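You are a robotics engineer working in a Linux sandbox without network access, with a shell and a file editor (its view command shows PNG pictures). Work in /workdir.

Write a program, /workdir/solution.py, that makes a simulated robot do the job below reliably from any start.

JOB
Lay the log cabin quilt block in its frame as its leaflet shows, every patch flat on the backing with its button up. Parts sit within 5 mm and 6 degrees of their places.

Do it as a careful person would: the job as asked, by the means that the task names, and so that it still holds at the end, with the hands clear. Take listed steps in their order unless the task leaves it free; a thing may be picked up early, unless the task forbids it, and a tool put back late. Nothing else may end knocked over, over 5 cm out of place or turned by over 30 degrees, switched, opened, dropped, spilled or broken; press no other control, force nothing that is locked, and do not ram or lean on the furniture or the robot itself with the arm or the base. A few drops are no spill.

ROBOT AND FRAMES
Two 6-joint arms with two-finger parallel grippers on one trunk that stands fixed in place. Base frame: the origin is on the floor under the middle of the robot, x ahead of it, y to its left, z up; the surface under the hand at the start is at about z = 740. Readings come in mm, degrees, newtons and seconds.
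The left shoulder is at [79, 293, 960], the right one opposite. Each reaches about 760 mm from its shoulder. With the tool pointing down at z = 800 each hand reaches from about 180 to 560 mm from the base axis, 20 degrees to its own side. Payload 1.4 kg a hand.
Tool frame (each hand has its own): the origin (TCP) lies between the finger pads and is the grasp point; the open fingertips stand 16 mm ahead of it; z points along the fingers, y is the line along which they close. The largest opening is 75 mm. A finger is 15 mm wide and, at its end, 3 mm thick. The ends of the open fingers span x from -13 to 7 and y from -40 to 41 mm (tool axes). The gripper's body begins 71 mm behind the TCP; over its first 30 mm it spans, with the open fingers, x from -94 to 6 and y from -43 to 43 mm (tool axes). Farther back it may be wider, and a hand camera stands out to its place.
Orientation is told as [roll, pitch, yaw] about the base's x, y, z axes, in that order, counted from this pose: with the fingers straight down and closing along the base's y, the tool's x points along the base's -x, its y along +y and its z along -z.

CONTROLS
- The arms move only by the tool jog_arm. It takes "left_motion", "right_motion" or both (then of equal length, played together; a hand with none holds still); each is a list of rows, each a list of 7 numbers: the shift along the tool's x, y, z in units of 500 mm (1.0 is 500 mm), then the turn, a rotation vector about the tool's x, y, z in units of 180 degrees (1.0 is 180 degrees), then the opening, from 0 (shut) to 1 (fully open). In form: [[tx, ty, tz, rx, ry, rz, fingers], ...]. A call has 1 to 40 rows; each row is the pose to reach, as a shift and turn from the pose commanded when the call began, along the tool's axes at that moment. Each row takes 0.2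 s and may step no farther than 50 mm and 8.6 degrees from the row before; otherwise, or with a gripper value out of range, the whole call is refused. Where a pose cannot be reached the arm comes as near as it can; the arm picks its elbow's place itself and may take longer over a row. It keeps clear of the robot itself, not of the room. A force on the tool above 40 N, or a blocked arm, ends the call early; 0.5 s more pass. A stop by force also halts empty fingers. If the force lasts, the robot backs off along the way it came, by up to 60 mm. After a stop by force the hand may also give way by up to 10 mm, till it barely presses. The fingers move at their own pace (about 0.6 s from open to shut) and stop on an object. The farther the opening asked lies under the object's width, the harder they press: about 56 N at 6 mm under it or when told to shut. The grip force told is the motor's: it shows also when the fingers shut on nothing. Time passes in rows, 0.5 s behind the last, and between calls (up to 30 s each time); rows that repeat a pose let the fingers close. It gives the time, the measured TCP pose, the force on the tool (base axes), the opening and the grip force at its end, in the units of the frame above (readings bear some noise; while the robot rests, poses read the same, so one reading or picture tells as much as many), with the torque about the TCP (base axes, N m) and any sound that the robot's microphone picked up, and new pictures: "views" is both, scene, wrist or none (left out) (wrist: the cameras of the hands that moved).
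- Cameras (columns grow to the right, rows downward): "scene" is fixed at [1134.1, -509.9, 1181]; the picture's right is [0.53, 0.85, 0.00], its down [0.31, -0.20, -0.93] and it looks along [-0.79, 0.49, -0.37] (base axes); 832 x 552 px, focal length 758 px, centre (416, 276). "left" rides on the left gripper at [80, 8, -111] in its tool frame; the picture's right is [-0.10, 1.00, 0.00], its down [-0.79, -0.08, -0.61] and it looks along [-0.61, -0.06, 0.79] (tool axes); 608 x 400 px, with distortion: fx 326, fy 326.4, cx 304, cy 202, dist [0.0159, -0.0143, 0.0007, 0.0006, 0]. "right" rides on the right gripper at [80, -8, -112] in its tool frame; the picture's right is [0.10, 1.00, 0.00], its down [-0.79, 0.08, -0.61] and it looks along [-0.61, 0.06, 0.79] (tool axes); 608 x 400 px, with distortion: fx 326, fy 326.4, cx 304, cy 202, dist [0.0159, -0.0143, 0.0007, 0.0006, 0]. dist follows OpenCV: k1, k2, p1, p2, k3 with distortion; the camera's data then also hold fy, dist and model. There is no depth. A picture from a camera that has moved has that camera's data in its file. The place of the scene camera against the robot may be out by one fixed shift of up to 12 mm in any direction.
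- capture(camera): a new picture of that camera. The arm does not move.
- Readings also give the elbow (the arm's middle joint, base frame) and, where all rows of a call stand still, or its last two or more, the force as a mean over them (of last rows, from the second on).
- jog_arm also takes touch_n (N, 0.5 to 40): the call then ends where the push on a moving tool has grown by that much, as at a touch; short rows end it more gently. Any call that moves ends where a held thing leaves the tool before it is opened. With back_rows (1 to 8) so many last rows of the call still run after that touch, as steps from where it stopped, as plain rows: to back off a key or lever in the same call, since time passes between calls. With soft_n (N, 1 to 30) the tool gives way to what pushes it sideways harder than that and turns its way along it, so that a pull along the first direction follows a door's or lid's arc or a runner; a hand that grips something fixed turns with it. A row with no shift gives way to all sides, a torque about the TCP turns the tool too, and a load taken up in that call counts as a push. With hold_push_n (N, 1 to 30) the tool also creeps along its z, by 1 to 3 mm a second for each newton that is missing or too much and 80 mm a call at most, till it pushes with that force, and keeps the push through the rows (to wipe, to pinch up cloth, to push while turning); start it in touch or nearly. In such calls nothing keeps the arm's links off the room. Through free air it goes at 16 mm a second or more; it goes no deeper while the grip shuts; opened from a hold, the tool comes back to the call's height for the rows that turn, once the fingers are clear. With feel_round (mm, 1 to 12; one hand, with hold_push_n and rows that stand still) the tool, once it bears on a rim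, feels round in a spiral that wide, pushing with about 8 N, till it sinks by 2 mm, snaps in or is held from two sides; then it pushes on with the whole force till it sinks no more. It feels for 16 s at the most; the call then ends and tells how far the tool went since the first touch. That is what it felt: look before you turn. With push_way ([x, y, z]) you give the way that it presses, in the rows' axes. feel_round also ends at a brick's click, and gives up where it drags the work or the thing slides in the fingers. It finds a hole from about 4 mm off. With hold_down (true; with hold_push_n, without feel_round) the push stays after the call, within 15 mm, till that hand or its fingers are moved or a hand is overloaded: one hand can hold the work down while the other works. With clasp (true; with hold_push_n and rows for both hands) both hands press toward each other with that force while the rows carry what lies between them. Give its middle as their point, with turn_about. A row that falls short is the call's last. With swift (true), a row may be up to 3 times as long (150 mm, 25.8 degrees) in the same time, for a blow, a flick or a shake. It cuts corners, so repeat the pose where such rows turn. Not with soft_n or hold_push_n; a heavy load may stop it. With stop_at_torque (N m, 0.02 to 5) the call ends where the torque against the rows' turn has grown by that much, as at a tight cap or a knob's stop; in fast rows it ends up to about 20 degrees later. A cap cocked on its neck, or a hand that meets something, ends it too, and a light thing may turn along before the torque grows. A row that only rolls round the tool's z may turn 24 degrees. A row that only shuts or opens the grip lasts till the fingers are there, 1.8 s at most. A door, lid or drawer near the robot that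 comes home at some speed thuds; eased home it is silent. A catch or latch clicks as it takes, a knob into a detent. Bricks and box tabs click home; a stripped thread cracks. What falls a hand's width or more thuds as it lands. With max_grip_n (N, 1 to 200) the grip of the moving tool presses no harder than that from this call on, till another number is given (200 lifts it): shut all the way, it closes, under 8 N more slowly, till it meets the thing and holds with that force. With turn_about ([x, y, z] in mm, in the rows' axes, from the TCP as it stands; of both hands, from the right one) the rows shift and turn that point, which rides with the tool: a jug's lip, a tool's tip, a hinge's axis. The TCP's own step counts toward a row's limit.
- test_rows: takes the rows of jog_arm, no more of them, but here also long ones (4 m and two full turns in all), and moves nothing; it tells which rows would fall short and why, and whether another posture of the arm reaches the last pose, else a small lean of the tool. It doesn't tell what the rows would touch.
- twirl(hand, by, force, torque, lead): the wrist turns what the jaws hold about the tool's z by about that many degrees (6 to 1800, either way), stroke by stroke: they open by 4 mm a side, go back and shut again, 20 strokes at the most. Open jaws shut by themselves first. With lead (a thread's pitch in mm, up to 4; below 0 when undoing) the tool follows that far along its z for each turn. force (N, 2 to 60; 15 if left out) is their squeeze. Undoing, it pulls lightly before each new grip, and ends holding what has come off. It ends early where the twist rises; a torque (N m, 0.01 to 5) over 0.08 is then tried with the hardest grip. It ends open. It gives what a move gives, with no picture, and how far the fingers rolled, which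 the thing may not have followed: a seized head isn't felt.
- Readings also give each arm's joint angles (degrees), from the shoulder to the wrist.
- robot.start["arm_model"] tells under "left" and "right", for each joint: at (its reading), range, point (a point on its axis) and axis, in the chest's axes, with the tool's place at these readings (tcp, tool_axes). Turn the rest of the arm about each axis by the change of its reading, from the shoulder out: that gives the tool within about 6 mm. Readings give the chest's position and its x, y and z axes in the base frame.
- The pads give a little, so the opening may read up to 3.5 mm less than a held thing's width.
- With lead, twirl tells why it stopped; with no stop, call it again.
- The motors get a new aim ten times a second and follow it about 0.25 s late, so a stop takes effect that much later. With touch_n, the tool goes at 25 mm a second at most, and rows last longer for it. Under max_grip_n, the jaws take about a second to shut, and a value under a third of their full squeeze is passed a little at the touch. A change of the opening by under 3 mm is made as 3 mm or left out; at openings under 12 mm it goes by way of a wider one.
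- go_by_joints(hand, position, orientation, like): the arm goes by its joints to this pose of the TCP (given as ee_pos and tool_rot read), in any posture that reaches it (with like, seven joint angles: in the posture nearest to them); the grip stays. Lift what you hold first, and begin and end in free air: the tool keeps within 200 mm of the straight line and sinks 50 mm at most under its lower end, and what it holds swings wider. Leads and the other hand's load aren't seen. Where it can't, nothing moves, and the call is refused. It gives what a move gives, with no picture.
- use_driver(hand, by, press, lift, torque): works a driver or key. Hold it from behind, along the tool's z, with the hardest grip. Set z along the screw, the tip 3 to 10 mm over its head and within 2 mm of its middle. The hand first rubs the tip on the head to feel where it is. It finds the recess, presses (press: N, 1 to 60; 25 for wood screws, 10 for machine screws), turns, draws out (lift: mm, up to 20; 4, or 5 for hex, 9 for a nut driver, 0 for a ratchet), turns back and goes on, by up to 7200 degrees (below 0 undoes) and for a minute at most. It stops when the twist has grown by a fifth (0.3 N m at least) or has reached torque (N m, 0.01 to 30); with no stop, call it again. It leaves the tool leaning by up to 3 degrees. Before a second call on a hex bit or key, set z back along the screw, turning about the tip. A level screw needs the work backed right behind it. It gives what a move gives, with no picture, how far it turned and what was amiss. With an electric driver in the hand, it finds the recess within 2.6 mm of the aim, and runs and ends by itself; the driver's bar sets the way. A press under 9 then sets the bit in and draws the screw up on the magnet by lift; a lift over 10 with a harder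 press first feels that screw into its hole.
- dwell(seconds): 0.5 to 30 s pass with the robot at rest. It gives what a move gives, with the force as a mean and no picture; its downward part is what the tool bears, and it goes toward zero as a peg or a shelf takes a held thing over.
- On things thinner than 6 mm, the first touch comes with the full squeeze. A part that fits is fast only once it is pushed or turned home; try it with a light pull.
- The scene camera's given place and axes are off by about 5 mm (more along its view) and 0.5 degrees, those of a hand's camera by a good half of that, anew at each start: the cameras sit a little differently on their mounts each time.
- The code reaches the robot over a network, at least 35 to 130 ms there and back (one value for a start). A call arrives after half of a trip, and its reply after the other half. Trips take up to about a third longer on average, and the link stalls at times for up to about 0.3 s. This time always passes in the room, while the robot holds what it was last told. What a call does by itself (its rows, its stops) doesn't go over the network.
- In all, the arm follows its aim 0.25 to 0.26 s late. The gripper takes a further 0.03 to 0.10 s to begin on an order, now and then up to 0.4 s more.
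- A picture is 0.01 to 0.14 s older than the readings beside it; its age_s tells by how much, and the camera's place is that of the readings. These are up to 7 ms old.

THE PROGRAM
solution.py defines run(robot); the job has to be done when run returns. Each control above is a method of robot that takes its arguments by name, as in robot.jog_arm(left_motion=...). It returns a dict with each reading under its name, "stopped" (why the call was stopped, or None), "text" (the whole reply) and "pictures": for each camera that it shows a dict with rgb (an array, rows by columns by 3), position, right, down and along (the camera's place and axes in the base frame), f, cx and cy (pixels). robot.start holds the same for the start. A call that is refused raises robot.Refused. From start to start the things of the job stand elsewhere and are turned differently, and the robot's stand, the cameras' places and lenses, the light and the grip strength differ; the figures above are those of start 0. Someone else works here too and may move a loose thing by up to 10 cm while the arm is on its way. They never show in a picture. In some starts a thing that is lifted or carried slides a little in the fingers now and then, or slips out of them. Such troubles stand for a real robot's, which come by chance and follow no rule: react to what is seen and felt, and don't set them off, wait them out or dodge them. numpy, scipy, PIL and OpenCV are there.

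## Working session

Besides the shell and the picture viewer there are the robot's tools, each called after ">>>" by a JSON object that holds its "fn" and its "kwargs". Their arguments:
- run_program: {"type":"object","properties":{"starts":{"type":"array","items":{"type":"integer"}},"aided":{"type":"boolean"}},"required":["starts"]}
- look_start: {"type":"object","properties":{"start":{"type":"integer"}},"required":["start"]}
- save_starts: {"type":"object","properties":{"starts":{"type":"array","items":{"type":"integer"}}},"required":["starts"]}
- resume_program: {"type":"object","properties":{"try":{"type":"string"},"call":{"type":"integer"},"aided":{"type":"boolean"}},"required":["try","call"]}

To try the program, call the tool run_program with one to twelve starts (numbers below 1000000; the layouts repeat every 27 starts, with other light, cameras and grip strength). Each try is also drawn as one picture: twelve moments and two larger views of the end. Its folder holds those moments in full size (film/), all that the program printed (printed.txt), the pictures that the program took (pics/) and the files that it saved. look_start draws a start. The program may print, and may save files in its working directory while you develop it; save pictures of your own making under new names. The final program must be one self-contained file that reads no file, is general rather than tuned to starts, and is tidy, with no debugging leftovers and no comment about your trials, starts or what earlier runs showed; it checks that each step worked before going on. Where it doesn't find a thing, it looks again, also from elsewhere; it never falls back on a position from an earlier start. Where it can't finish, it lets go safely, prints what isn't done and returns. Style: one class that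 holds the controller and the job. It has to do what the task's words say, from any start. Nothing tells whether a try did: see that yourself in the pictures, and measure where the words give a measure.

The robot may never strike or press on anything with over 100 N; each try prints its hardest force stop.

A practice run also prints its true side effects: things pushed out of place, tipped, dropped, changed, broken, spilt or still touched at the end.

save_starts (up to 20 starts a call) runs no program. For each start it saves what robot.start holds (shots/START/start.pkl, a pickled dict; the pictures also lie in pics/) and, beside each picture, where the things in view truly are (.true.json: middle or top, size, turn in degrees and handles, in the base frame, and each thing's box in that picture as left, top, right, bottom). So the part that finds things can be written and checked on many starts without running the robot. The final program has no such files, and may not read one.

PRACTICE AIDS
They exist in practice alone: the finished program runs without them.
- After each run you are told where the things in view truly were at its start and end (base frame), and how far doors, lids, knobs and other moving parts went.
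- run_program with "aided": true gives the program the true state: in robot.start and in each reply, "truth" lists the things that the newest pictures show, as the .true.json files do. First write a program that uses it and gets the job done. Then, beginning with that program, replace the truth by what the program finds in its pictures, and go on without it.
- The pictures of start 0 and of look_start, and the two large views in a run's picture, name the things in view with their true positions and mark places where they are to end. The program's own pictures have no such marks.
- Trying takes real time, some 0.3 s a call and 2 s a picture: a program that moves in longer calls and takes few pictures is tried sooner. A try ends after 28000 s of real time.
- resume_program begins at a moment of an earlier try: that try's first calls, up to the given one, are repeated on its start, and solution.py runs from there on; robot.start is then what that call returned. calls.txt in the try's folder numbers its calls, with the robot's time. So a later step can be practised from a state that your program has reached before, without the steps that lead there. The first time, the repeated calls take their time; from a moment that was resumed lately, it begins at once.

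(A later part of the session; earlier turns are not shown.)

```bash
cd /workdir && cat dev/part1.py
```

```text
"""Lay the log cabin quilt block in its frame.

The hand cameras find each patch by its print and the frame by its rim. The frame is drawn within reach, and the
patches are carried by their buttons and laid in the leaflet's order, each one checked before the next. The arms keep
clear of the leaflet; if it stands on the work, one hand holds it aside meanwhile and then puts it back.

Poses are 4 x 4 matrices in mm. A patch's origin is the middle of its top face, with x along its length. The frame's
origin is the middle of its backing.
"""
import base64
from contextlib import suppress
from functools import partial
from heapq import heappop, heappush
from types import SimpleNamespace as Record

import cv2
import numpy as np
from numpy.linalg import inv, norm
from scipy.spatial.transform import Rotation

# The block in the leaflet's order: colour, length, column, row and turn of each patch.
BLOCK = [("red", 30, 0, 0, 0), ("yellow", 30, 0, 1, 0), ("white", 60, 1, 0.5, 90), ("teal", 60, 0.5, -1, 0),
         ("blue", 90, -1, 0, 90), ("pink", 90, 0, 2, 0), ("cream", 120, 2, 0.5, 90), ("green", 120, 0.5, -2, 0),
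         ("purple", 150, -2, 0, 90)]
# The table's height, and the nearest that it may come to the trunk.
TABLE, TABLE_EDGE = 740.0, 150.0
# The block's grid, and a patch's width and thickness.
PITCH, WIDTH, THICK = 30.0, 29.5, 13.0
# The button's radius at several heights.
BUTTON = [(0, 7.3), (2.3, 7.3), (4.5, 7.3), (6.8, 7.3), (9, 7.3), (11, 6.5), (12.5, 5)]
# The frame: the backing's height, the rim's height above it, the rim's inner and outer half widths, and the colours.
BACKING, RIM_TOP, RIM_IN, RIM_OUT = 8.2, 9.7, 75.5, 89.5
WOOD, LINEN = np.array([1.0, 0.73, 0.47]) * 0.7, np.array([1.0, 0.95, 0.8])
# The leaflet is a board that leans back over its foot; its origin is the middle of the board's lower edge.
LEAFLET_HALF, LEAFLET_DEPTH, LEAFLET_HEIGHT, LEAFLET_SLOPE = 212.0, 193.0, 265.0, 60.0
BOARD_MIDDLE = np.array([0.0, 76.0, 131.6])

# Outline of the two shut fingers as a hand camera sees it, in tool axes.
FINGERS = np.array([
    [(-42.7, -2.1, -29.8), (-4.7, 0.0, 11.1), (8.5, -1.4, 16.3), (6.3, -8.3, -11.9), (6.2, -24.2, -49.3),
     (6.3, -24.3, -59.9)],
    [(-43.6, 0.7, -28.3), (-6.6, -1.6, 14.6), (7.3, -0.4, 18.8), (7.4, 5.6, -12.7), (8.5, 21.6, -52.9),
     (9.0, 19.9, -59.2)]])
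# The least doubt that one picture leaves about a pose, in mm and degrees.
BLUR, SQUARE_BLUR = np.array([0.15, 0.15, 0.5, 0.3, 0.3, 0.1]), np.array([0.3, 0.3, 2.5, 2.0, 2.0, 0.8])
# How far a fit may stray from its guess, for a thing that lies flat and for one that may lie askew.
FLAT, ASKEW = (8, 8, 0.2, 0.1, 0.1, 8), (8, 8, 12, 20, 20, 8)
# Corrections to a hand camera's focal length and centre.
LENS_GAIN, LENS_SHIFT = 1.01, (-0.5, 1.8)
# Balls that enclose the hand: middle in tool axes, and radius.
HAND_BALLS = np.array([(0, 0, 0, 18), (-12, 18, -30, 24), (-12, -18, -30, 24), (-15, 44, -62, 26), (-15, -44, -62, 26),
                       (-70, 38, -74, 32), (-70, -38, -74, 32), (-44, 0, -135, 42), (-44, 0, -190, 50),
                       (-44, 0, -240, 45), (35, 0, -125, 22), (88, 0, -120, 22)], float)
# The plate that carries the arms: its front, its middle below the shoulders and half its height; the shoulders' radius.
PLATE_FRONT, PLATE_DROP, PLATE_HALF, SHOULDER = 108.0, 127.0, 30.0, 60.0
# The arm's links; in tool axes, the wrist and the point about which the hand leans off its reading.
UPPER_ARM, FOREARM, WRIST_LINK = 264.0, 252.2, 73.8
WRIST, PIVOT = (-44.0, 0.0, -166.6), (-35.0, 0.0, -230.0)
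FULL_OPENING, BUTTON_OPENING = 75.0, 24.0
# How high a hand waits over a thing, how far below the backing a patch is pressed, and the lowest that a hand travels.
HOVER, PRESS, CARRYING_HEIGHT = 54.0, 5.0, TABLE + 84
# How far a hand that comes down stays outside and above its command.
TRAIL_OUT, TRAIL_UP = 1.0, 3.0
# The points of the table that are looked at first.
SURVEY = [(640, -110), (510, -220), (350, -270), (240, -190), (250, -20), (400, -20), (240, 230), (400, 140), (580, 70)]
# The map of the table, with columns along x and rows along y.
MAP_CORNER, MAP_CELL, MAP_SHAPE = np.array([100.0, -600.0]), 4.0, (300, 200)


def planar(x=0.0, y=0.0, z=0.0, yaw=0.0):
    """The level pose at this place, turned by yaw degrees."""
    cos, sin = np.cos(np.radians(yaw)), np.sin(np.radians(yaw))
    return np.array([[cos, -sin, 0, x], [sin, cos, 0, y], [0, 0, 1, z], [0, 0, 0, 1.0]])


def rigid(rotation, place):
    """The poses with these rotation matrices and places."""
    pose = np.zeros(np.broadcast_shapes(np.shape(rotation)[:-2], np.shape(place)[:-1]) + (4, 4))
    pose[..., :3, :3], pose[..., :3, 3], pose[..., 3, 3] = rotation, place, 1
    return pose


def twist(step):
    """The pose for a shift in mm followed by a rotation vector in degrees."""
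    return rigid(Rotation.from_rotvec(step[3:], degrees=True).as_matrix(), step[:3])


def twist_about(point, step):
    """The motion, in base axes, that turns about this point and shifts."""
    return planar(*point) @ twist(step) @ planar(*-point)


def untwist(pose):
    return np.r_[pose[:3, 3], Rotation.from_matrix(pose[:3, :3]).as_rotvec(degrees=True)]


def carry(pose, points):
    return np.asarray(points) @ pose[:3, :3].T + pose[:3, 3]


def heading(pose):
    return np.degrees(np.arctan2(pose[1, 0], pose[0, 0]))


def wrap(angle, period=360.0):
    return (angle + period / 2) % period - period / 2


def level(pose, z):
    return planar(pose[0, 3], pose[1, 3], z, heading(pose))


def raised(pose, height):
    return planar(z=height) @ pose


def over(poses, height):
    """The tool poses this high above these; higher up they also draw back along their lean and away from the trunk."""
    away = np.multiply.outer(np.maximum(225 - poses[..., 0, 3], 0), (1, 0, 0)) - poses[..., :3, 2] * (30, 30, 0)
    return rigid(poses[..., :3, :3], poses[..., :3, 3] + away * max(height - 18, 0) / (HOVER - 18) + (0, 0, height))


def tool_poses(places, yaws, tilts):
    """Tool poses whose fingers point down, lean away from their camera by tilt and are turned by yaw."""
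    yaws, tilts = np.broadcast_arrays(yaws, tilts)
    angles = np.column_stack([0 * yaws.ravel(), -tilts.ravel(), yaws.ravel()])
    turns = Rotation.from_euler("xyz", angles, degrees=True).as_matrix().reshape(yaws.shape + (3, 3))
    return rigid(turns * (-1, 1, -1), places)


def gap(pose, other):
    """How far two poses are apart, in mm and in degrees."""
    step = untwist(inv(pose) @ other)
    return norm(step[:3]), norm(step[3:])


def corners(half_x, half_y, z=0.0):
    return np.array([(half_x, half_y, z), (-half_x, half_y, z), (-half_x, -half_y, z), (half_x, -half_y, z)])


def lattice(half_x, half_y, step=1.0):
    """Points that cover a rectangle about the origin like the pixels of a picture."""
    x, y = np.meshgrid(np.arange(step / 2 - half_x, half_x, step), np.arange(step / 2 - half_y, half_y, step))
    return np.dstack([x, y, 0 * x])


def blur(image, sigma, seen=None):
    """A Gaussian blur, over the seen pixels alone where they are given."""
    if seen is None:
        return cv2.GaussianBlur(image, (0, 0), sigma)
    return blur(image * seen[..., None], sigma) / (blur(seen, sigma)[..., None] + 1e-4)


def contrast(image, seen, sigma, wide=4):
    """The pattern of a picture, freed from its lighting."""
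    mean = blur(image, wide, seen)
    return (blur(image, sigma, seen) - mean) / (mean.mean(2, keepdims=True) + 0.1) * seen[..., None]


def chroma(rgb):
    logs = np.log(np.maximum(rgb, 0) + 0.05)
    return logs - logs.mean(-1, keepdims=True)


def decode(text):
    data = np.frombuffer(base64.b64decode(text), np.uint8)
    return cv2.imdecode(data, cv2.IMREAD_COLOR)[..., ::-1].astype(np.float32)


class QuiltLayer:
    """The controller of the two arms and the job that they do."""

    def __init__(self, robot):
        self.robot = robot
        self.hands = [self.make_hand(name, side) for name, side in (("right", -1), ("left", 1))]
        prints, ends = decode(PRINTS) / 136, np.cumsum([entry[1] for entry in BLOCK])
        self.patches = [
            Record(name=f"{colour} patch", length=length, half=(length - PITCH + WIDTH) / 2, half_width=WIDTH / 2,
                   print=prints[:, end - length:end], cell=planar(column * PITCH, row * PITCH, THICK, turn),
                   period=90 if length == PITCH else 180, blur=SQUARE_BLUR if length == PITCH else BLUR,
                   pose=None, seen=None, in_frame=None)
            for (colour, length, column, row, turn), end in zip(BLOCK, ends)]
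        self.frame = Record(name="frame", half=RIM_OUT, half_width=RIM_OUT, period=90, blur=BLUR, pose=None, seen=None)
        self.leaflet_face = decode(LEAFLET).mean(2)
        self.leaflet = self.leaflet_home = self.holder = self.lost = None
        self.daring, self.failures, self.chance = 0.0, 0, np.random.default_rng(0)
        self.bare = np.zeros(MAP_SHAPE, np.uint8)

    def make_hand(self, name, side):
        """An arm's state. Its error is how it lies off its readings; load and grip are what it carries, and how."""
        start = self.robot.start
        hand = Record(name=name, side=side, base=np.array(start["chest position"]) + (60, 300 * side, 0),
                      error=np.zeros(3), doubt=np.diag([5.0, 2.5, 2.5]) ** 2, white=np.ones(3), load=None,
                      grip=None, origin=None, looked=None, parked=False, refused=[])
        self.read(hand, start)
        hand.command, hand.asked = hand.reading, hand.opening
        hand.mount = inv(hand.reading) @ self.camera_pose(start["pictures"][name])
        return hand

    @staticmethod
    def read(hand, reply):
        turn = Rotation.from_euler("xyz", reply[hand.name + "_tool_rot"], degrees=True).as_matrix()
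        hand.reading = rigid(turn * (-1, 1, -1), reply[hand.name + "_ee_pos"])
        hand.opening = reply[hand.name + "_opening"]

    # ---- Cameras

    @staticmethod
    def camera_pose(picture):
        axes = np.column_stack([picture["right"], picture["down"], picture["along"]])
        return rigid(Rotation.from_matrix(axes).as_matrix(), picture["position"])

    @staticmethod
    def arm_axes(hand, pose):
        """The level axes along and across the plane in which the arm stands for this tool pose."""
        wrist = carry(pose, WRIST) - hand.base
        return planar(yaw=np.degrees(np.arctan2(wrist[1], wrist[0])))[:3, :2]

    def error_steps(self, hand, pose):
        """The shift and turn of the tool, in base axes, for a unit of each part of the hand's error.

        The error holds the wrist's height and its two leans. Place and heading are taken as read.
        """
        axes, steps = self.arm_axes(hand, pose), np.zeros((6, 3))
        steps[2] = 1, *np.radians(np.cross(pose[:3, :3] @ PIVOT, axes.T))[:, 2]
        steps[3:, 1:] = axes
        return steps

    def corrected(self, hand, pose, sign=1):
        """The true tool pose for a reading, or with sign -1 the reading for a true pose."""
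        return twist_about(pose[:3, 3], self.error_steps(hand, pose) @ hand.error * sign) @ pose

    def true_pose(self, hand):
        return self.corrected(hand, hand.reading)

    def make_view(self, picture, hand=None):
        """A picture with its lens and, for a hand's camera, the readings that go with it."""
        view = Record(hand=hand, raw=picture["rgb"], camera=self.camera_pose(picture),
                      focal=np.array([picture["f"], picture.get("fy", picture["f"])], float),
                      centre=np.array([picture["cx"], picture["cy"]], float), dist=picture.get("dist", np.zeros(5)))
        if hand:
            view.focal, view.centre = view.focal * LENS_GAIN, view.centre + LENS_SHIFT
            view.reading, view.opening = hand.reading, hand.opening
        return self.develop(view)

    def develop(self, view):
        """Place the view's camera, blank the gripper and scale the colours so that the table is white."""
        hand, rgb = view.hand, blur(view.raw.astype(np.float32), 0.7)
        view.free, view.ground = np.ones(rgb.shape[:2], np.uint8), None
        if hand:
            view.camera = self.corrected(hand, view.reading) @ hand.mount
            for outline in self.project(view, self.finger_outline(view.opening), hand.mount):
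                closed = np.vstack([outline, (outline[-1, 0], len(rgb)), (outline[0, 0], len(rgb))])
                cv2.fillPoly(view.free, [np.int32(closed)], 0)
            view.free[303:, 85:525] = 0
            view.free = cv2.erode(view.free, np.ones((7, 7), np.uint8))
            rgb /= hand.white
        view.rgb = rgb / (np.median(rgb[::4, ::4, 1][view.free[::4, ::4] > 0]) + 1)
        return view

    @staticmethod
    def finger_outline(opening):
        return FINGERS + np.array([-0.5, 0.5])[:, None, None] * (0, opening, 0)

    @staticmethod
    def project(view, points, camera=None):
        """The pixels at which the view shows these points."""
        local = carry(inv(view.camera if camera is None else camera), points)
        depth = np.maximum(local[..., 2], 1)
        x, y = local[..., 0] / depth, local[..., 1] / depth
        k1, k2, p1, p2 = view.dist[:4]
        square = np.minimum(x * x + y * y, 2)
        gain = 1 + square * (k1 + k2 * square) + 2 * np.clip(p1 * y + p2 * x, -0.1, 0.1)
        return np.stack([x * gain + p2 * square, y * gain + p1 * square], -1) * view.focal + view.centre

    @staticmethod
    def lookup(image, pixels):
        return cv2.remap(image, np.clip(pixels, -9, 9999).astype(np.float32), None, cv2.INTER_LINEAR)

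    def sample(self, view, points, free=None):
        """The colours at a grid of points, and which of the points the view shows."""
        pixels = self.project(view, points)
        seen = self.lookup((view.free if free is None else free) * np.uint8(255), pixels) > 250
        return self.lookup(view.rgb, pixels), seen.astype(np.float32)

    def without(self, view, hidden, margin=2.0):
        """The view's free pixels less the outlines of these (patch, pose) pairs."""
        free = view.free.copy()
        for patch, pose in hidden:
            half_x, half_y = patch.half + margin, WIDTH / 2 + margin
            box = carry(pose, np.vstack([corners(half_x, half_y), corners(half_x, half_y, -THICK)]))
            if carry(inv(view.camera), box)[:, 2].min() > 20:
                cv2.fillConvexPoly(free, cv2.convexHull(np.int32(self.project(view, box))), 0)
        return free

    def edge_offsets(self, field, pixels, normals, radius):
        """How far along each normal the field falls most steeply, and how steeply."""
        steps = np.arange(-radius - 1, radius + 1.01, 0.25)
        profile = self.lookup(field, pixels[:, None] + steps[:, None] * normals[:, None])
        fall = -cv2.GaussianBlur(np.gradient(profile, 0.25, axis=1), (9, 1), 2)[:, 3:-3]
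        best = fall.argmax(1)
        return steps[3:-3][best], fall.max(1) * (best > 0) * (best < fall.shape[1] - 1)

    def calibrate(self, hand, views):
< truncated lines 305-427 >
...misses * 2 / coarseness)
        return np.hstack([shifts, np.radians(np.cross(points, shifts))]) * weights[:, None], misses * weights

    def vagueness(self, view, item):
        """The least doubt about an item's pose, a column for each cause; that of its distance lies along the sight."""
        eye = carry(inv(item.pose), view.camera[:3, 3])
        vague = np.diag(item.thing.blur) * max(1, norm(eye) / (300 if item.thing is self.frame else 170)) ** 2
        vague[:3, 2] = vague[2, 2] * eye / norm(eye)
        return vague

    def fit(self, view, items, schedule):
        """Adjust the items' poses together with the hand's height and lean; gives the latter's change and doubt."""
        hand, size = view.hand, 3 + 6 * len(items)
        tool = view.camera @ inv(hand.mount)
        steps, change = self.error_steps(hand, tool), np.zeros(3)
        trial = Record(**vars(view))
        for coarseness in schedule:
            matrix, vector = np.zeros((size, size)), np.zeros(size)
            matrix[:3, :3] = inv(hand.doubt)
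            vector[:3] = -matrix[:3, :3] @ change
            for index, item in enumerate(items):
                evidence = self.rim_evidence if item.thing is self.frame else self.print_evidence
                slopes, misses = evidence(trial, item, coarseness)
                vague = self.vagueness(view, item)
                damping = inv(np.eye(6) + slopes.T @ slopes @ vague @ vague.T)
                own, link = slice(3 + 6 * index, 9 + 6 * index), np.zeros((6, size))
                link[:, own] = np.eye(6)
                if item.thing is not hand.load:
                    swing = np.radians(np.cross(steps[3:].T, item.pose[:3, 3] - tool[:3, 3])).T
                    link[:3, :3] = -item.pose[:3, :3].T @ (steps[:3] + swing)
                    link[3:, :3] = -item.pose[:3, :3].T @ steps[3:]
                matrix += link.T @ damping @ slopes.T @ slopes @ link
                vector += link.T @ damping @ slopes.T @ misses
                matrix[own, own] += np.diag(item.spread ** -2)
                vector[own] -= untwist(inv(item.prior) @ item.pose) / item.spread ** 2
            step = np.linalg.solve(matrix, vector)
            change += step[:3]
            trial.camera = twist_about(tool[:3, 3], steps @ change) @ view.camera
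            for item, move in zip(items, step[3:].reshape(-1, 6)):
                item.pose = item.pose @ twist(move)
        for item in items:
            item.in_camera = inv(trial.camera) @ item.pose
        return change, inv(matrix)[:3, :3]

    @staticmethod
    def make_item(thing, pose, free, alone=True, spread=FLAT):
        """A thing to be fitted to the free pixels of a view; alone means that no other patch lies against it."""
        return Record(thing=thing, pose=pose, prior=pose, free=free, alone=alone, spread=np.array(spread, float),
                      score=0.0, share=0.0)

    @staticmethod
    def best_of(items):
        return max(filter(None, items), key=lambda item: item.score * item.share ** 0.3, default=None)

    # ---- Finding things

    def match_patch(self, view, patch, guess, free, reach, steps, alone=True):
        """The score and pose of the patch's best match within reach mm and so many steps of turn from the guess."""
        model, area, _ = self.appearance(patch, carry(inv(guess), view.camera[:3, 3]), alone)
        turns = np.arange(-steps, steps + 1) * 250 / patch.length
        return self.match(view, guess, free, model, area, partial(self.pattern, patch), reach, turns)

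    def match_block(self, view, free, reach):
        """The score and pose at which the colours of the frame and of the patches in it match the view best."""
        def colours(image, seen, sigma):
            return chroma(blur(image, 2 * sigma, seen)) * seen[..., None]

        guess, half = raised(self.frame.pose, THICK), 104
        eye, points = carry(inv(guess), view.camera[:3, 3]), lattice(half, half)[..., :2]
        top, inside, outside = (abs(points + (points - eye[:2]) * depth / eye[2]).max(2)
                                for depth in (THICK - RIM_TOP, THICK, THICK + BACKING))
        model = np.ones((2 * half, 2 * half, 3), np.float32)
        model[np.minimum(top, outside) < RIM_OUT] = WOOD
        model[np.maximum(top, inside) < RIM_IN] = LINEN
        for patch in self.in_frame():
            outline = np.int32(self.footprint(patch, patch.in_frame) + half)
            cv2.fillConvexPoly(model, outline, patch.print.mean((0, 1)).tolist())
        area = np.float32(np.minimum(top, outside) < RIM_OUT + 8)
        score, pose = self.match(view, guess, free, model, area, colours, reach, np.arange(-3, 4) * reach / 15)
        return score, raised(pose, -THICK)

    def match(self, view, guess, free, model, area, describe, reach, turns):
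        """Slide and turn a drawing over the view, comparing what describe makes of both; gives score and pose."""
        wanted = describe(model, area, 1.3)
        power = (wanted ** 2).sum(2)
        best = (0.0, guess)
        half_x, half_y = area.shape[1] / 2 + reach, area.shape[0] / 2 + reach
        pad = int(half_x * np.sin(np.radians(turns[-1])) + 1)
        image, seen = self.sample(view, carry(guess, lattice(half_x + pad, half_y + pad)), free)
        if seen.sum() < 0.25 * area.sum():
            return best
        found = np.dstack([describe(image, seen, 1.0), seen])
        detour = 0.03 * (lattice(reach + 0.5, reach + 0.5) ** 2).sum(2) / reach ** 2
        for turn in turns:
            rotation = cv2.getRotationMatrix2D((half_x + pad - 0.5, half_y + pad - 0.5), turn, 1)
            turned = cv2.warpAffine(found, rotation - [[0, 0, pad]] * 2, (int(2 * half_x), int(2 * half_y)))
            pattern, shown = np.ascontiguousarray(turned[..., :3]), np.ascontiguousarray(turned[..., 3])
            agree, energy, visible = (cv2.matchTemplate(*pair, cv2.TM_CCORR) for pair in (
                (pattern, wanted), ((pattern ** 2).sum(2), area), (shown, power)))
            scores = agree / np.sqrt(abs(energy * visible) + 1) * np.clip(visible / power.sum(), 0, 1) ** 0.1
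            scores = scores * (visible > 0.2 * power.sum()) - detour
            scores = cv2.resize(scores, None, fx=3, fy=3, interpolation=cv2.INTER_CUBIC)
            y, x = (np.array(np.unravel_index(scores.argmax(), scores.shape)) - 1) / 3 - reach
            if scores.max() > best[0]:
                best = (scores.max(), guess @ planar(yaw=turn) @ planar(x, y))
        return best

    def overhead(self, view, z):
        """The ground about the camera's aim seen from above at 3 mm a pixel: place, colour, pattern and cover."""
        aim = view.camera[:3, 3] + view.camera[:3, 2] * 170
        half = 3 * int(np.clip(1.3 * (view.camera[2, 3] - z), 210, 360) / 3)
        points = carry(planar(aim[0], aim[1], z), lattice(half, half))
        image, seen = self.sample(view, points)
        energy = (contrast(image, seen, 0.8, 2) ** 2).mean(2)
        image, energy, seen = (cv2.resize(layer, None, fx=1 / 3, fy=1 / 3, interpolation=cv2.INTER_AREA)
                               for layer in (image, energy, seen))
        return Record(points=points[1::3, 1::3], image=image, energy=energy, seen=np.float32(seen > 0.99))

    @staticmethod
    def box_peaks(ground, likeness, shape, turns, count):
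        """The best poses for a shape, which gives the inside and the surroundings for points in its own axes."""
        scores = []
        for turn in turns:
            kernels = shape(carry(planar(yaw=-turn), lattice(145.5, 145.5, 3)))
            x, y, width, height = cv2.boundingRect(np.uint8(kernels[1]))
            (like, shown), (near, around) = (
                [cv2.filter2D(layer, -1, np.float32(kernel[y:y + height, x:x + width] / kernel.sum()),
                              borderType=cv2.BORDER_CONSTANT) for layer in (likeness * ground.seen, ground.seen)]
                for kernel in kernels)
            scores.append((like / (shown + 0.15) - near / (around + 0.15)) * (shown > 0.25))
        best, which, peaks = np.max(scores, 0), np.argmax(scores, 0), []
        least = max(0.12, 0.5 * best.max())
        for _ in range(count):
            row, column = np.unravel_index(best.argmax(), best.shape)
            if best[row, column] > least:
                peaks.append(planar(*ground.points[row, column], turns[which[row, column]]))
            cv2.circle(best, (int(column), int(row)), 12, 0, -1)
        return peaks

    def patch_guesses(self, ground, patch):
        """Places where there is patterned cloth of the patch's colour."""
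        def shape(points):
            outside = np.maximum(abs(points[..., 0]) - patch.half, abs(points[..., 1]) - WIDTH / 2)
            return outside < 0, (outside > 6) & (outside < 14)

        shades = chroma(blur(patch.print[2:-2, 2:-2], 4)).reshape(-1, 3)
        colour = shades.mean(0)
        scatter = 1.5 * np.cov(shades.T) + np.eye(3) * (0.07 + 0.2 * norm(colour)) ** 2
        off = chroma(blur(ground.image, 1.3, ground.seen)) - colour
        tint = np.exp(-(off @ inv(scatter) * off).sum(2) / 2)
        pattern = np.clip(np.sqrt(blur(ground.energy, 0.6)) / 0.035 - 0.35 + 2.5 * norm(colour), 0, 1)
        turns = np.arange(0, patch.period, max(12, 1350 // patch.length))
        peaks = self.box_peaks(ground, np.float32(tint * pattern), shape, turns, 3)
        return [level(peak, TABLE + THICK) for peak in peaks]

    def frame_guesses(self, ground):
        """Places where there is a square ring of wood."""
        def shape(points):
            off = abs(abs(points[..., :2]).max(2) - (RIM_IN + RIM_OUT) / 2)
            return off < 6, (off > 14) & (off < 20)

        tint = norm(chroma(ground.image) - chroma(WOOD / WOOD[0]), axis=2) / 0.25
        peaks = self.box_peaks(ground, np.float32(np.exp(-tint ** 2 / 2)), shape, np.arange(0, 90, 4), 2)
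        return [level(peak, TABLE + BACKING) for peak in peaks]

    def confirm(self, view, item):
        """Fit one item by itself; gives it back if the picture bears it out."""
        change, _ = self.fit(view, [item], (4, 3, 2, 1.5, 1, 1) if item.thing is self.frame else (3, 2, 1, 1))
        item.prior, item.pose = level(item.pose, item.prior[2, 3]), view.camera @ item.in_camera
        plausible = change @ inv(view.hand.doubt + np.diag([4, 1, 1])) @ change < 16
        return item if item.score > 0.68 and item.share > 0.25 and plausible else None

    def search_patch(self, view, patch, free, guesses, reach=14, spread=FLAT):
        """The patch, if it lies near one of the guesses with its button in view; its print may face either way."""
        def alone(pose):
            return self.floor_under(pose) == TABLE

        def best_match(poses, reach, steps):
            return max((self.match_patch(view, patch, pose @ planar(yaw=flip), free, reach, steps, alone(pose))
                        for pose in poses for flip in range(0, 360, patch.period)),
                       key=lambda match: match[0], default=(0, None))

        score, pose = best_match(guesses, reach, 6)
        if score < 0.35:
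            return None
        item = self.make_item(patch, pose, free, alone(pose), spread)
        item.prior = self.laid_flat(pose)
        self.confirm(view, item)
        # A repeating print also fits a period off; with turn and scale known, outline and button decide.
        item.pose = best_match([item.pose], max(14, patch.length // 2), 0)[1]
        item.prior = level(item.pose, item.prior[2, 3])
        button_shows = self.sample(view, carry(item.pose, lattice(8, 8, 4)), free)[1].mean() > 0.7
        return item if button_shows and self.confirm(view, item) and item.share > 0.55 else None

    def search_askew(self, view, patch, free, guesses):
        """The patch, if it lies near one of the guesses but on top of something or leaning on it."""
        def leaning(guess, height, roll, pitch):
            eye = carry(inv(guess), view.camera[:3, 3])
            return guess @ twist(np.r_[eye * height / eye[2], roll, pitch, 0])

        slope = np.degrees(np.arctan(1.3 * THICK / patch.length))
        leans = [(7, 24, 0), (7, 0, slope)] + [(THICK, 0, 2 * slope)] * (patch.length > PITCH)
        leans += [(height, -roll, -pitch) for height, roll, pitch in leans] + [(0, 0, 0), (THICK, 0, 0)]
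        return self.best_of(self.search_patch(view, patch, free, [leaning(guess, *lean)], 16, ASKEW)
                            for guess in guesses for lean in leans)

    def leaflet_scores(self, view, spots, cell):
        """How well the leaflet's face, drawn in cells this large, matches at these places and angles of its middle."""
        face = cv2.resize(self.leaflet_face, (416 // cell, 304 // cell), interpolation=cv2.INTER_AREA)
        flat = lattice(*(np.array(face.shape[::-1]) / 2)) * (416 / face.shape[1], 304 / face.shape[0], 0)
        turns = Rotation.from_euler("xyz", spots[:, 3:], degrees=True).as_matrix()
        points = spots[:, None, :3] + flat.reshape(-1, 3) @ turns.transpose(0, 2, 1)
        soft = Record(**{**vars(view), "rgb": np.log(blur(view.rgb.mean(2), 0.3 * cell) + 0.1)})
        grey, seen = (layer.reshape(-1, *face.shape) for layer in self.sample(soft, points))
        sums = 0
        for axis, both in ((1, seen[:, 1:] * seen[:, :-1]), (2, seen[:, :, 1:] * seen[:, :, :-1])):
            found, wanted = (np.diff(image, axis=axis).clip(-0.22, 0.22) * both for image in (grey, np.log([face])))
            sums = sums + np.sum([found * wanted, found ** 2, wanted ** 2], axis=(2, 3))
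        return sums[0] / np.sqrt((sums[1] + 0.02) * (sums[2] + 0.02)) * seen.mean((1, 2)) ** 0.3

    def search_leaflet(self, view):
        """The score of the leaflet's best match in this view, and the pose of its face; it may stand on things."""
        x, y, yaw = np.mgrid[200:1001:28, -550:651:28, 0:360:12].reshape(3, -1)
        upright = np.array([0, 0, TABLE + BOARD_MIDDLE[2], LEAFLET_SLOPE, 0, 0])
        spots = upright + np.column_stack([x, y, 0 * x, 0 * x, 0 * x, yaw])
        to_camera = (view.camera[:2, 3] - spots[:, :2]) @ (1, 1j)
        spots = spots[(to_camera * np.exp(-1j * np.radians(yaw))).imag < 0]
        scores = np.concatenate([self.leaflet_scores(view, part, 32) for part in np.array_split(spots, 8)])
        spots = spots[np.argsort(-scores)[:300]]
        rounds = [(12, 16, 100), (10, 16, 40), (8, 16, 20)] + [(spread, 8, 15) for spread in np.geomspace(8, 1.5, 12)]
        for spread, cell, keep in rounds:
            jitter = self.chance.normal(size=(8,) + spots.shape) * (1, 1, 0.8, 0.2, 0.2, 0.4) * spread
            spots = np.vstack([spots, *(spots + jitter)])
            spots[:, 2:5] = upright[2:5] + np.clip(spots[:, 2:5] - upright[2:5], (0, -5, -5), (30, 5, 5))
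            scores = self.leaflet_scores(view, spots, cell)
            spots = spots[np.argsort(-scores)[:keep]]
        return scores.max(), rigid(Rotation.from_euler("xyz", spots[0, 3:], degrees=True).as_matrix(), spots[0, :3])
```

```bash
cd /workdir && cat dev/part2.py
```

```text
    # ---- Keeping the map

    @staticmethod
    def uncertainty(view, sighting):
        """How far in mm a thing may seem to have moved since the sighting, a (hand, reading) pair."""
        if sighting is None or sighting[0] is not view.hand:
            return 30.0
        distance, angle = gap(sighting[1], view.reading)
        return min(30.0, 3 + 0.08 * distance + 0.15 * angle)

    @staticmethod
    def overlooks(view, pose, distance, slant):
        """Whether the camera is this near to the pose and sees it at no flatter a slant."""
        eye = view.camera[:3, 3] - pose[:3, 3]
        return norm(eye) < distance and norm(eye[:2]) < slant * eye[2]

    def in_view(self, view, patch, pose, free, slant):
        return (self.overlooks(view, pose, 330, slant)
                and self.sample(view, carry(pose, lattice(patch.half, WIDTH / 2, 5)), free)[1].mean() > 0.3)

    def track_load(self, view):
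        """Measure how the carried patch sits in the fingers; it may have slid down in them."""
        hand, patch = view.hand, view.hand.load
        held, fits = view.camera @ inv(hand.mount) @ hand.grip, []
        spread = (2, 2, 2, 4, 4, 4) if patch.length > PITCH else (2, 2, 0.5, 0.5, 0.5, 1.5)
        for reach, drop in ((0, 0), (4, 0), (6, 4), (8, 8)):
            guess = self.match_patch(view, patch, held @ planar(z=-drop), view.free, reach, 5)[1] if reach else held
            item = self.make_item(patch, guess, view.free, spread=spread)
            self.fit(view, [item], (3, 2, 1.5, 1, 1))
            fits.append((item.score - 0.012 * gap(held, item.pose)[0], item))
            if item.score > 0.75:
                break
        score, item = max(fits, key=lambda fit: fit[0])
        if score > 0.55:
            hand.grip = hand.mount @ item.in_camera
        return score > 0.55

    def in_frame(self):
        return [patch for patch in self.patches if patch.in_frame is not None]

    def track_frame(self, view, free, wanted):
        """The frame's pose in this view, if it shows, and its rim, if enough of that shows to be measured."""
        def measure(pose):
            beside = free & self.without(view, [(patch, pose @ patch.in_frame) for patch in self.in_frame()], 2.5)
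            return self.confirm(view, self.make_item(self.frame, pose, beside))

        frame, rough, rim = self.frame, None, None
        if frame.pose is not None and self.overlooks(view, frame.pose, 400, 5 if wanted else 1.6):
            score, pose = self.match_block(view, free, max(8, int(self.uncertainty(view, frame.seen))))
            rough, rim = (pose, measure(pose)) if score > 0.7 else (None, None)
        if wanted and rough is None:
            guesses = self.frame_guesses(self.overhead(view, TABLE + BACKING))
            if frame.pose is not None:
                turns = [90 * round((heading(frame.pose) - heading(guess)) / 90) for guess in guesses]
                guesses = [guess @ planar(yaw=turn) for guess, turn in zip(guesses, turns)] + [frame.pose]
            rim = self.best_of(map(measure, guesses))
        return rim.pose if rim else rough, rim

    def frame_from(self, anchors):
        """The frame's pose as the patches that lie in it give it."""
        inside, outside = (np.concatenate([self.footprint(item.thing, pose(item)) for item in anchors]) @ (1, 1j)
                           for pose in (lambda item: item.thing.in_frame, lambda item: item.pose))
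        turn = np.angle(np.vdot(inside - inside.mean(), outside - outside.mean()))
        place = outside.mean() - inside.mean() * np.exp(1j * turn)
        return planar(place.real, place.imag, TABLE + BACKING, np.degrees(turn))

    def track_patch(self, view, patch, guess, free, reach, alone):
        score, pose = self.match_patch(view, patch, guess, free, int(reach), 2, alone)
        item = self.make_item(patch, pose, free, alone)
        item.prior = level(pose, patch.pose[2, 3])
        return self.confirm(view, item) if score > 0.3 else None

    def follow_patch(self, view, patch, free, block, sought):
        """The patch, if it lies flat where the map has it; block is the frame's pose in this view."""
        reach = self.uncertainty(view, patch.seen)
        if patch.pose is None or not self.lies_flat(patch, patch.pose):
            return None
        if patch.in_frame is not None:
            slant = 2.2 if patch.length > PITCH else 0.8
            shows = block is not None and self.in_view(view, patch, block @ patch.in_frame, free, slant)
            return self.track_patch(view, patch, block @ patch.in_frame, free, 7, False) if shows else None
        if not self.in_view(view, patch, patch.pose, free, 5 if sought else 1.4):
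            return None
        items = [self.track_patch(view, patch, patch.pose, free, reach, True)] if reach < 9 else []
        for height in (0, 5, -5, 10) if sought else (0,) * (not any(items)):
            items.append(self.search_patch(view, patch, free, [raised(patch.pose, height)], max(int(reach), 12)))
            if any(item and item.score > 0.88 for item in items):
                break
        return self.best_of(items)

    def guess_places(self, view, patch):
        view.ground = view.ground or self.overhead(view, TABLE + THICK / 2)
        return [self.laid_flat(guess) for guess in self.patch_guesses(view.ground, patch)]

    def fit_flat(self, view, items, rims):
        """Correct the hand's error by the rims and by those patches that agree on one level; gives the latter."""
        def rise(item):
            outline = carry(inv(item.in_camera) @ item.freed.in_camera, corners(item.thing.half, WIDTH / 2))
            caution = 1.5 if item.alone or item.thing.length > PITCH else 2.5 / max(item.share, 0.1)
            return outline[:, 2].max() / (4.5 + caution * norm(self.vagueness(view, item)[:, 2]))

        for item in items:
            item.freed = self.make_item(item.thing, item.pose, item.free, item.alone, ASKEW)
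            self.fit(view, [item.freed], (2, 1.5, 1, 1))
        while items or rims:
            change, doubt = self.fit(view, items + rims, (1.5, 1, 1))
            highest = max(items, key=rise, default=None)
            if highest is None or rise(highest) < 1:
                view.hand.error, view.hand.doubt = view.hand.error + change, doubt
                self.develop(view)
                break
            items = [item for item in items if item is not highest]
        return items

    def observe(self, view, wanted=()):
        """Bring the map up to date from a view, searching all of it for the wanted things; gives the things seen."""
        hand, frame = view.hand, self.frame
        drift = (self.uncertainty(view, hand.looked) - 2) / 28
        hand.doubt = hand.doubt + np.diag(np.array([3.5, 0.8, 0.8]) ** 2) * drift
        hand.looked = (hand, view.reading)
        self.develop(view)
        seen, free, items = [], view.free, []
        if hand.load:
            seen += [hand.load] if self.track_load(view) else []
            free = self.without(view, [(hand.load, view.camera @ inv(hand.mount) @ hand.grip)])
        block, rim = self.track_frame(view, free, any(thing is frame or thing.in_frame is not None for thing in wanted))
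        for patch in self.patches:
            if patch is not hand.load:
                item = self.follow_patch(view, patch, free, block, patch in wanted)
                if patch in wanted and not item:
                    item = self.search_patch(view, patch, free, self.guess_places(view, patch))
                items += [item] if item else []
        anchors = [item for item in items if item.thing.in_frame is not None and item.thing.length > PITCH
                   and block is not None and gap(item.pose, block @ item.thing.in_frame)[0] < 15]
        # Under a carried patch little of the rim shows, and the strips already laid are the better guide.
        rims = [rim] if rim and not (hand.load and anchors) else []
        items = self.fit_flat(view, items, rims)
        if block is not None:
            pose = rim.pose if rims else self.frame_from(anchors) if anchors else block
            self.record(frame, level(pose, TABLE + BACKING), hand.looked)
        for item in items:
            self.record(item.thing, level(item.pose, item.prior[2, 3]), hand.looked)
        seen += [item.thing for item in items] + [frame] * bool(rims or (hand.load and anchors))
        if len(wanted) == 1 and wanted[0] is not frame and wanted[0] not in seen:
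            patch = wanted[0]
            known = [] if patch.pose is None else [self.laid_flat(patch.pose)]
            item = self.search_askew(view, patch, free, known + self.guess_places(view, patch))
            if item:
                self.record(patch, item.prior if self.lies_flat(patch, item.pose) else item.pose, hand.looked)
                seen.append(patch)
        return seen

    def laid_flat(self, pose):
        return level(pose, self.floor_under(pose) + THICK)

    def lies_flat(self, patch, pose):
        return carry(pose, corners(patch.half, WIDTH / 2))[:, 2].max() < self.floor_under(pose) + THICK + 5

    def floor_under(self, pose):
        """The height of what a patch at this place lies on."""
        inside = self.frame.pose is not None and abs((inv(self.frame.pose) @ pose)[:2, 3]).max() < RIM_IN
        return TABLE + BACKING * inside

    def record(self, thing, pose, sighting):
        """Note a thing's pose. Patches in the frame go with it; a print seen turned round is turned in the record."""
        if thing is self.frame:
            for patch in self.in_frame():
                patch.pose = pose @ patch.in_frame
        else:
            if thing.pose is not None:
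                turn = thing.period * round((heading(thing.pose) - heading(pose)) / thing.period)
                pose, thing.print = pose @ planar(yaw=turn), np.ascontiguousarray(np.rot90(thing.print, turn // 90))
            thing.in_frame = inv(self.frame.pose) @ pose if self.floor_under(pose) > TABLE else None
        thing.pose, thing.seen = pose, sighting
        self.paint(self.bare, self.footprint(thing, margin=22), 1)

    def map_table(self, view):
        """Add the bare table that this view shows to the map."""
        rows, columns = np.indices(MAP_SHAPE)
        points = np.dstack([MAP_CORNER + np.dstack([columns, rows]) * MAP_CELL, np.full(MAP_SHAPE, TABLE)])
        image, seen = self.sample(view, points)
        plain = (norm(chroma(image), axis=2) < 0.09) & (image[..., 1] > 0.35) & (seen > 0)
        plain &= (norm(points - view.camera[:3, 3], axis=2) < 520) & (points[..., 0] > TABLE_EDGE)
        self.bare |= cv2.morphologyEx(np.uint8(plain), cv2.MORPH_OPEN, np.ones((3, 3), np.uint8))

    def footprint(self, thing, pose=None, margin=0.0):
        outline = corners(thing.half + margin, thing.half_width + margin)
        return carry(thing.pose if pose is None else pose, outline)[:, :2]

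    @staticmethod
    def paint(image, outline, value):
        cells = np.int32(np.round((outline - MAP_CORNER) / MAP_CELL))
        return cv2.fillConvexPoly(image, cv2.convexHull(cells), value)

    @staticmethod
    def overlap(outline, other):
        hulls = [cv2.convexHull(np.float32(points)) for points in (outline, other)]
        return cv2.intersectConvexConvex(*hulls)[0] > 0

    def open_table(self):
        """The map of where things may be put or drawn, were the patches and the frame not there."""
        table = cv2.morphologyEx(self.bare, cv2.MORPH_CLOSE, np.ones((5, 5), np.uint8))
        table = cv2.erode(table, np.ones((9, 9), np.uint8))
        if self.leaflet is not None:
            foot = carry(self.leaflet @ planar(y=LEAFLET_DEPTH / 2), corners(LEAFLET_HALF + 25, LEAFLET_DEPTH / 2 + 25))
            self.paint(table, foot[:, :2], 0)
        return table

    # ---- Moving

    @staticmethod
    def posture(hand, poses):
        """For each tool pose, the elbow's place and how far, roughly in mm, the nearest joint is from its end."""
        side, down = poses[..., :3, 0], poses[..., :3, 2]
        wrist = poses[..., :3, :3] @ WRIST + poses[..., :3, 3] - hand.base
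        radius = norm(wrist[..., :2], axis=-1)
        out, up = wrist * (1, 1, 0) / radius[..., None], np.array([0, 0, 1.0])
        pitch = np.arctan2((down * out).sum(-1), down[..., 2]) % (2 * np.pi)
        far, high = radius - 20 - WRIST_LINK * np.sin(pitch), wrist[..., 2] - WRIST_LINK * np.cos(pitch)
        span = np.hypot(far, high)
        bend = np.arccos(np.clip((span ** 2 - UPPER_ARM ** 2 - FOREARM ** 2) / (2 * UPPER_ARM * FOREARM), -1, 1))
        lift = np.arctan2(far, high) - np.arctan2(FOREARM * np.sin(bend), UPPER_ARM + FOREARM * np.cos(bend))
        unrolled = np.cos(pitch)[..., None] * out - np.sin(pitch)[..., None] * up
        roll = np.arctan2((np.cross(unrolled, side) * down).sum(-1), (unrolled * side).sum(-1))
        elbow = hand.base + 20 * out + UPPER_ARM * (np.sin(lift)[..., None] * out + np.cos(lift)[..., None] * up)
        limits = [513 - span, radius - 90, 3 * (158 - np.degrees(bend)), 2 * (117 - abs(np.degrees(roll))),
                  4 * (87.5 - abs(np.degrees(pitch - lift - bend) - 13.8))]
        return elbow, np.min(limits, 0)

    def leaflet_distance(self, points):
        """How far these points are from the wedge that the leaflet's board and foot enclose."""
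        x, y, z = np.moveaxis(carry(inv(self.leaflet), points), -1, 0)
        face = z * np.cos(np.radians(LEAFLET_SLOPE)) - y * np.sin(np.radians(LEAFLET_SLOPE))
        section = np.max([face, y - LEAFLET_DEPTH, z - LEAFLET_HEIGHT, 0 * x], 0)
        return np.hypot(section, np.maximum(abs(x) - LEAFLET_HALF, 0))

    def slack(self, hand, poses):
        """How far, roughly in mm, each tool pose is from a joint's end and from touching the leaflet or the trunk."""
        (elbow, joints), balls = self.posture(hand, poses), HAND_BALLS
        if hand.load:
            ends = carry(hand.grip, [(sign * (hand.load.half - 12), 0, -6) for sign in (-1, 1)])
            balls = np.vstack([balls, np.column_stack([ends, (16, 16)])])
        middles = np.einsum("...ij,nj->...ni", poses[..., :3, :3], balls[:, :3]) + poses[..., None, :3, 3]
        x, y, z = np.moveaxis(middles - hand.base, -1, 0)
        plate = np.hypot(np.maximum(x - PLATE_FRONT, 0), np.maximum(abs(z + PLATE_DROP) - PLATE_HALF, 0))
        shoulder = norm([x, y, np.minimum(z + 60, 0)], axis=0) - SHOULDER
        limits = [joints, (np.minimum(plate, shoulder) - balls[:, 3]).min(-1) + self.daring / 2]
        for pose in hand.refused:
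            limits.append(norm((poses - pose)[..., :3, :] * (50, 50, 50, 1), axis=(-2, -1)) - 15)
        if self.leaflet is not None:
            wrist = middles[..., 9:10, :]
            forearm = wrist + (elbow[..., None, :] - wrist) * [[0.25], [0.5], [0.75], [1]]
            room = self.leaflet_distance(np.concatenate([middles, forearm], -2)) - np.r_[balls[:, 3], 42, 42, 42, 50]
            limits.append(room.min(-1) - 15 + self.daring)
        return np.min(limits, 0)

    @staticmethod
    def line(hand, start, end, stride=28.0):
        """Tool poses from start (left out) to end, a row apart, turning the way that the wrist can."""
        angles = []
        for pose in (start, end):
            euler = Rotation.from_matrix(pose[:3, :3] * (-1, 1, -1)).as_euler("xyz", degrees=True)
            bearing = np.degrees(np.arctan2(pose[1, 3] - hand.base[1], pose[0, 3] - hand.base[0]))
            angles.append(np.r_[euler[:2], bearing + wrap(euler[2] - bearing)])
        shift, turn = end[:3, 3] - start[:3, 3], angles[1] - angles[0]
        count = int(max(norm(shift) / stride, norm(turn) / min(6.0, stride / 2))) + 1
        shares = np.arange(1, count + 1)[:, None] / count
        turns = Rotation.from_euler("xyz", angles[0] + shares * turn, degrees=True).as_matrix()
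        return rigid(turns * (-1, 1, -1), start[:3, 3] + shares * shift)

    def jog(self, hand, poses, opening=None, **options):
        """Command these poses, one a row; raises if the arm is stopped or falls short."""
        hand.asked = hand.asked if opening is None else opening
        poses, reply = list(poses), None
        while poses:
            rows, lag = [], gap(hand.command, hand.reading)[0]
            for pose in poses[:40]:
                step = untwist(inv(hand.command) @ pose)
                if rows and norm(step[3:]) > 120:
                    break
                rows.append(np.r_[step[:3] / 500, step[3:] / 180, min(hand.asked / FULL_OPENING, 1.0)].tolist())
            reply = self.robot.jog_arm(**{hand.name + "_motion": rows}, **options)
            hand.command, poses = poses[len(rows) - 1], poses[len(rows):]
            self.read(hand, reply)
            if reply["stopped"] or "out of reach" in reply["text"]:
                aim, hand.command = hand.command, hand.reading
                self.check_grip(hand)
                hand.refused.append(aim)
                raise RuntimeError(f"the {hand.name} arm fell short ({reply['stopped'] or 'out of reach'})")
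            if gap(hand.command, hand.reading)[0] > max(28, lag + 2):
                raise RuntimeError(f"the {hand.name} arm is held back")
        return reply

    @staticmethod
    def check_grip(hand):
        if hand.load and hand.opening < 8:
            raise RuntimeError(f"the {hand.load.name} slipped from the fingers")

    def set_fingers(self, hand, opening):
        self.jog(hand, [hand.command] * 4, opening)

    def snapshot(self, hand):
        return self.make_view(self.jog(hand, [hand.command], views="wrist")["pictures"][hand.name], hand)

    def look(self, hand, *wanted):
        """Take a picture and update the map; tells whether all the wanted things were seen."""
        seen = self.observe(self.snapshot(hand), [thing for thing in wanted if thing is not hand.load])
        return all(thing in seen for thing in wanted)

    def travel(self, hand, goal, opening=None):
        """Take the hand to a pose in free air, up first and round the leaflet where need be."""
        for other in self.hands:
            if other is not hand and not other.parked:
                self.park(other)
        self.route(hand, self.corrected(hand, goal, -1), opening)

    def free_way(self, hand, first, last):
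        """The straight legs of the shortest way between two poses that keeps clear of the leaflet and the trunk."""
        bearings = np.radians(np.array([-15, 15, 40, 65]) * -hand.side)
        tiers = [(CARRYING_HEIGHT + 10, 0)] + ([] if hand.load else [(930, 5), (1080, 35)])
        stops = [first, last, raised(first, last[2, 3] - first[2, 3])]
        stops += [tool_poses((*hand.base[:2] + radius * np.array([np.cos(bearing), np.sin(bearing)]), z),
                             np.degrees(bearing), tilt)
                  for z, tilt in tiers for radius in (280, 380) for bearing in bearings]
        stops += [planar(x, -y * hand.side, z) @ end
                  for end in (first, last) for x, y in ((0, 80), (0, 160), (0, 240), (70, 240)) for z in (0, 60)]
        ends = np.array([first, last])
        tightest = self.slack(hand, ends) - 3

        def is_clear(leg):
            needed = (tightest + 0.1 * norm(leg[:, None, :3, 3] - ends[:, :3, 3], axis=2)).min(1)
            return (self.slack(hand, leg) >= np.minimum(needed, 12)).all()

        queue, reached = [(0, 0, 0, [])], set()
        while queue:
            cost, index, _, legs = heappop(queue)
            if index in reached or (legs and not is_clear(legs[-1])):
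                continue
            if index == 1:
                return legs
            reached.add(index)
            for other in set(range(len(stops))) - reached:
                leg = self.line(hand, stops[index], stops[other])
                heappush(queue, (cost + len(leg) + 2 + 4 * (other != 1), other, index, legs + [leg]))
        hand.refused.append(last)
        raise RuntimeError(f"there is no free way for the {hand.name} hand")

    def route(self, hand, goal, opening=None):
        """Go up to carrying height, across by a free way and down to the goal, which is given as it will read."""
        first, last = (raised(pose, max(0, CARRYING_HEIGHT - self.corrected(hand, pose)[2, 3]))
                       for pose in (hand.command, goal))
        legs = [self.line(hand, hand.command, first, 16), *self.free_way(hand, first, last),
                self.line(hand, last, goal, 16)]
        hand.parked = False
        self.jog(hand, [pose for leg in legs for pose in (*leg, leg[-1])], opening)

    def back_off(self, hand):
        """Rise straight up, as the hand may stand close by the leaflet, leaning no more than the wrist needs."""
        poses = np.array([raised(hand.command, 45) @ twist(np.r_[0, 0, 0, 0, -tilt, 0]) for tilt in (0, 10, 20, 30)])
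        self.jog(hand, self.line(hand, hand.command, poses[np.minimum(self.slack(hand, poses), 12).argmax()], 16))

    def park(self, hand):
        """Put the hand high up at its own side, out of the other one's way."""
        self.route(hand, tool_poses(hand.base + (300, 40 * hand.side, 130), 8.0 * hand.side, 35.0))
        hand.parked = True

    def settle(self, hand, goal):
        """Bring the hand exactly to a nearby pose: a tremble that dies away frees the joints from their friction."""
        aim = self.corrected(hand, goal, -1)
        axes = np.column_stack([self.arm_axes(hand, aim), (0, 0, 1)])
        phases = np.arange(20)[:, None] * 2 * np.pi / 5 + (0, 1, -np.pi / 2)
        tremble = np.cos(phases) * (2.5, 2.5, 5) * np.linspace(0.95, 0, 20)[:, None]
        self.jog(hand, [*self.line(hand, hand.command, aim, 10), *rigid(aim[:3, :3], aim[:3, 3] + tremble @ axes.T)])

    def lower(self, hand, goals, stride):
        """Lead the hand down through these poses, allowing for how it trails; it gives way to what it meets."""
        poses = [hand.command]
        for goal in goals:
            trail = self.arm_axes(hand, goal)[:, 0] * TRAIL_OUT + (0, 0, TRAIL_UP)
            poses += list(self.line(hand, poses[-1], planar(*-trail) @ self.corrected(hand, goal, -1), stride))
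            poses.append(poses[-1])
        self.jog(hand, poses[1:])

    def strain(self, hand, poses, margin):
        """A cost for tool poses that grows as they near their limits, and is endless within the margin.

        After a failure it has a random part, so that the next attempt is made in another way.
        """
        slack = self.slack(hand, poses)
        whim = self.chance.random(slack.shape) * self.failures / 2
        return np.where(slack > margin, np.exp(-np.maximum(slack, 0) / 25) + whim, np.inf)

    def view_from(self, hand, point, height, turn=0.0):
        """Take the camera to that height, with this point of the table in its clear field; tells whether it could."""
        bearing = np.degrees(np.arctan2(point[1] - hand.base[1], point[0] - hand.base[0]))
        yaws, tilts = (grid.ravel() for grid in np.meshgrid(np.arange(-120, 121, 10), np.arange(-25, 41, 5)))
        poses = tool_poses(np.zeros(3), bearing + yaws, tilts)
        rays = poses[:, :3, :3] @ (-0.47, 0, 0.88)
        poses[:, :3, 3] = (*point[:2], TABLE) + rays * height / rays[:, 2:] - poses[:, :3, :3] @ hand.mount[:3, 3]
        costs = self.strain(hand, poses, 12) + ((tilts + 15) / 30) ** 2 + ((yaws - turn) / 70) ** 2
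        costs[poses[:, 2, 3] < CARRYING_HEIGHT] = np.inf
        if np.isfinite(costs.min()):
            with suppress(RuntimeError):
                self.travel(hand, poses[costs.argmin()], FULL_OPENING)
                return True
        return False
```

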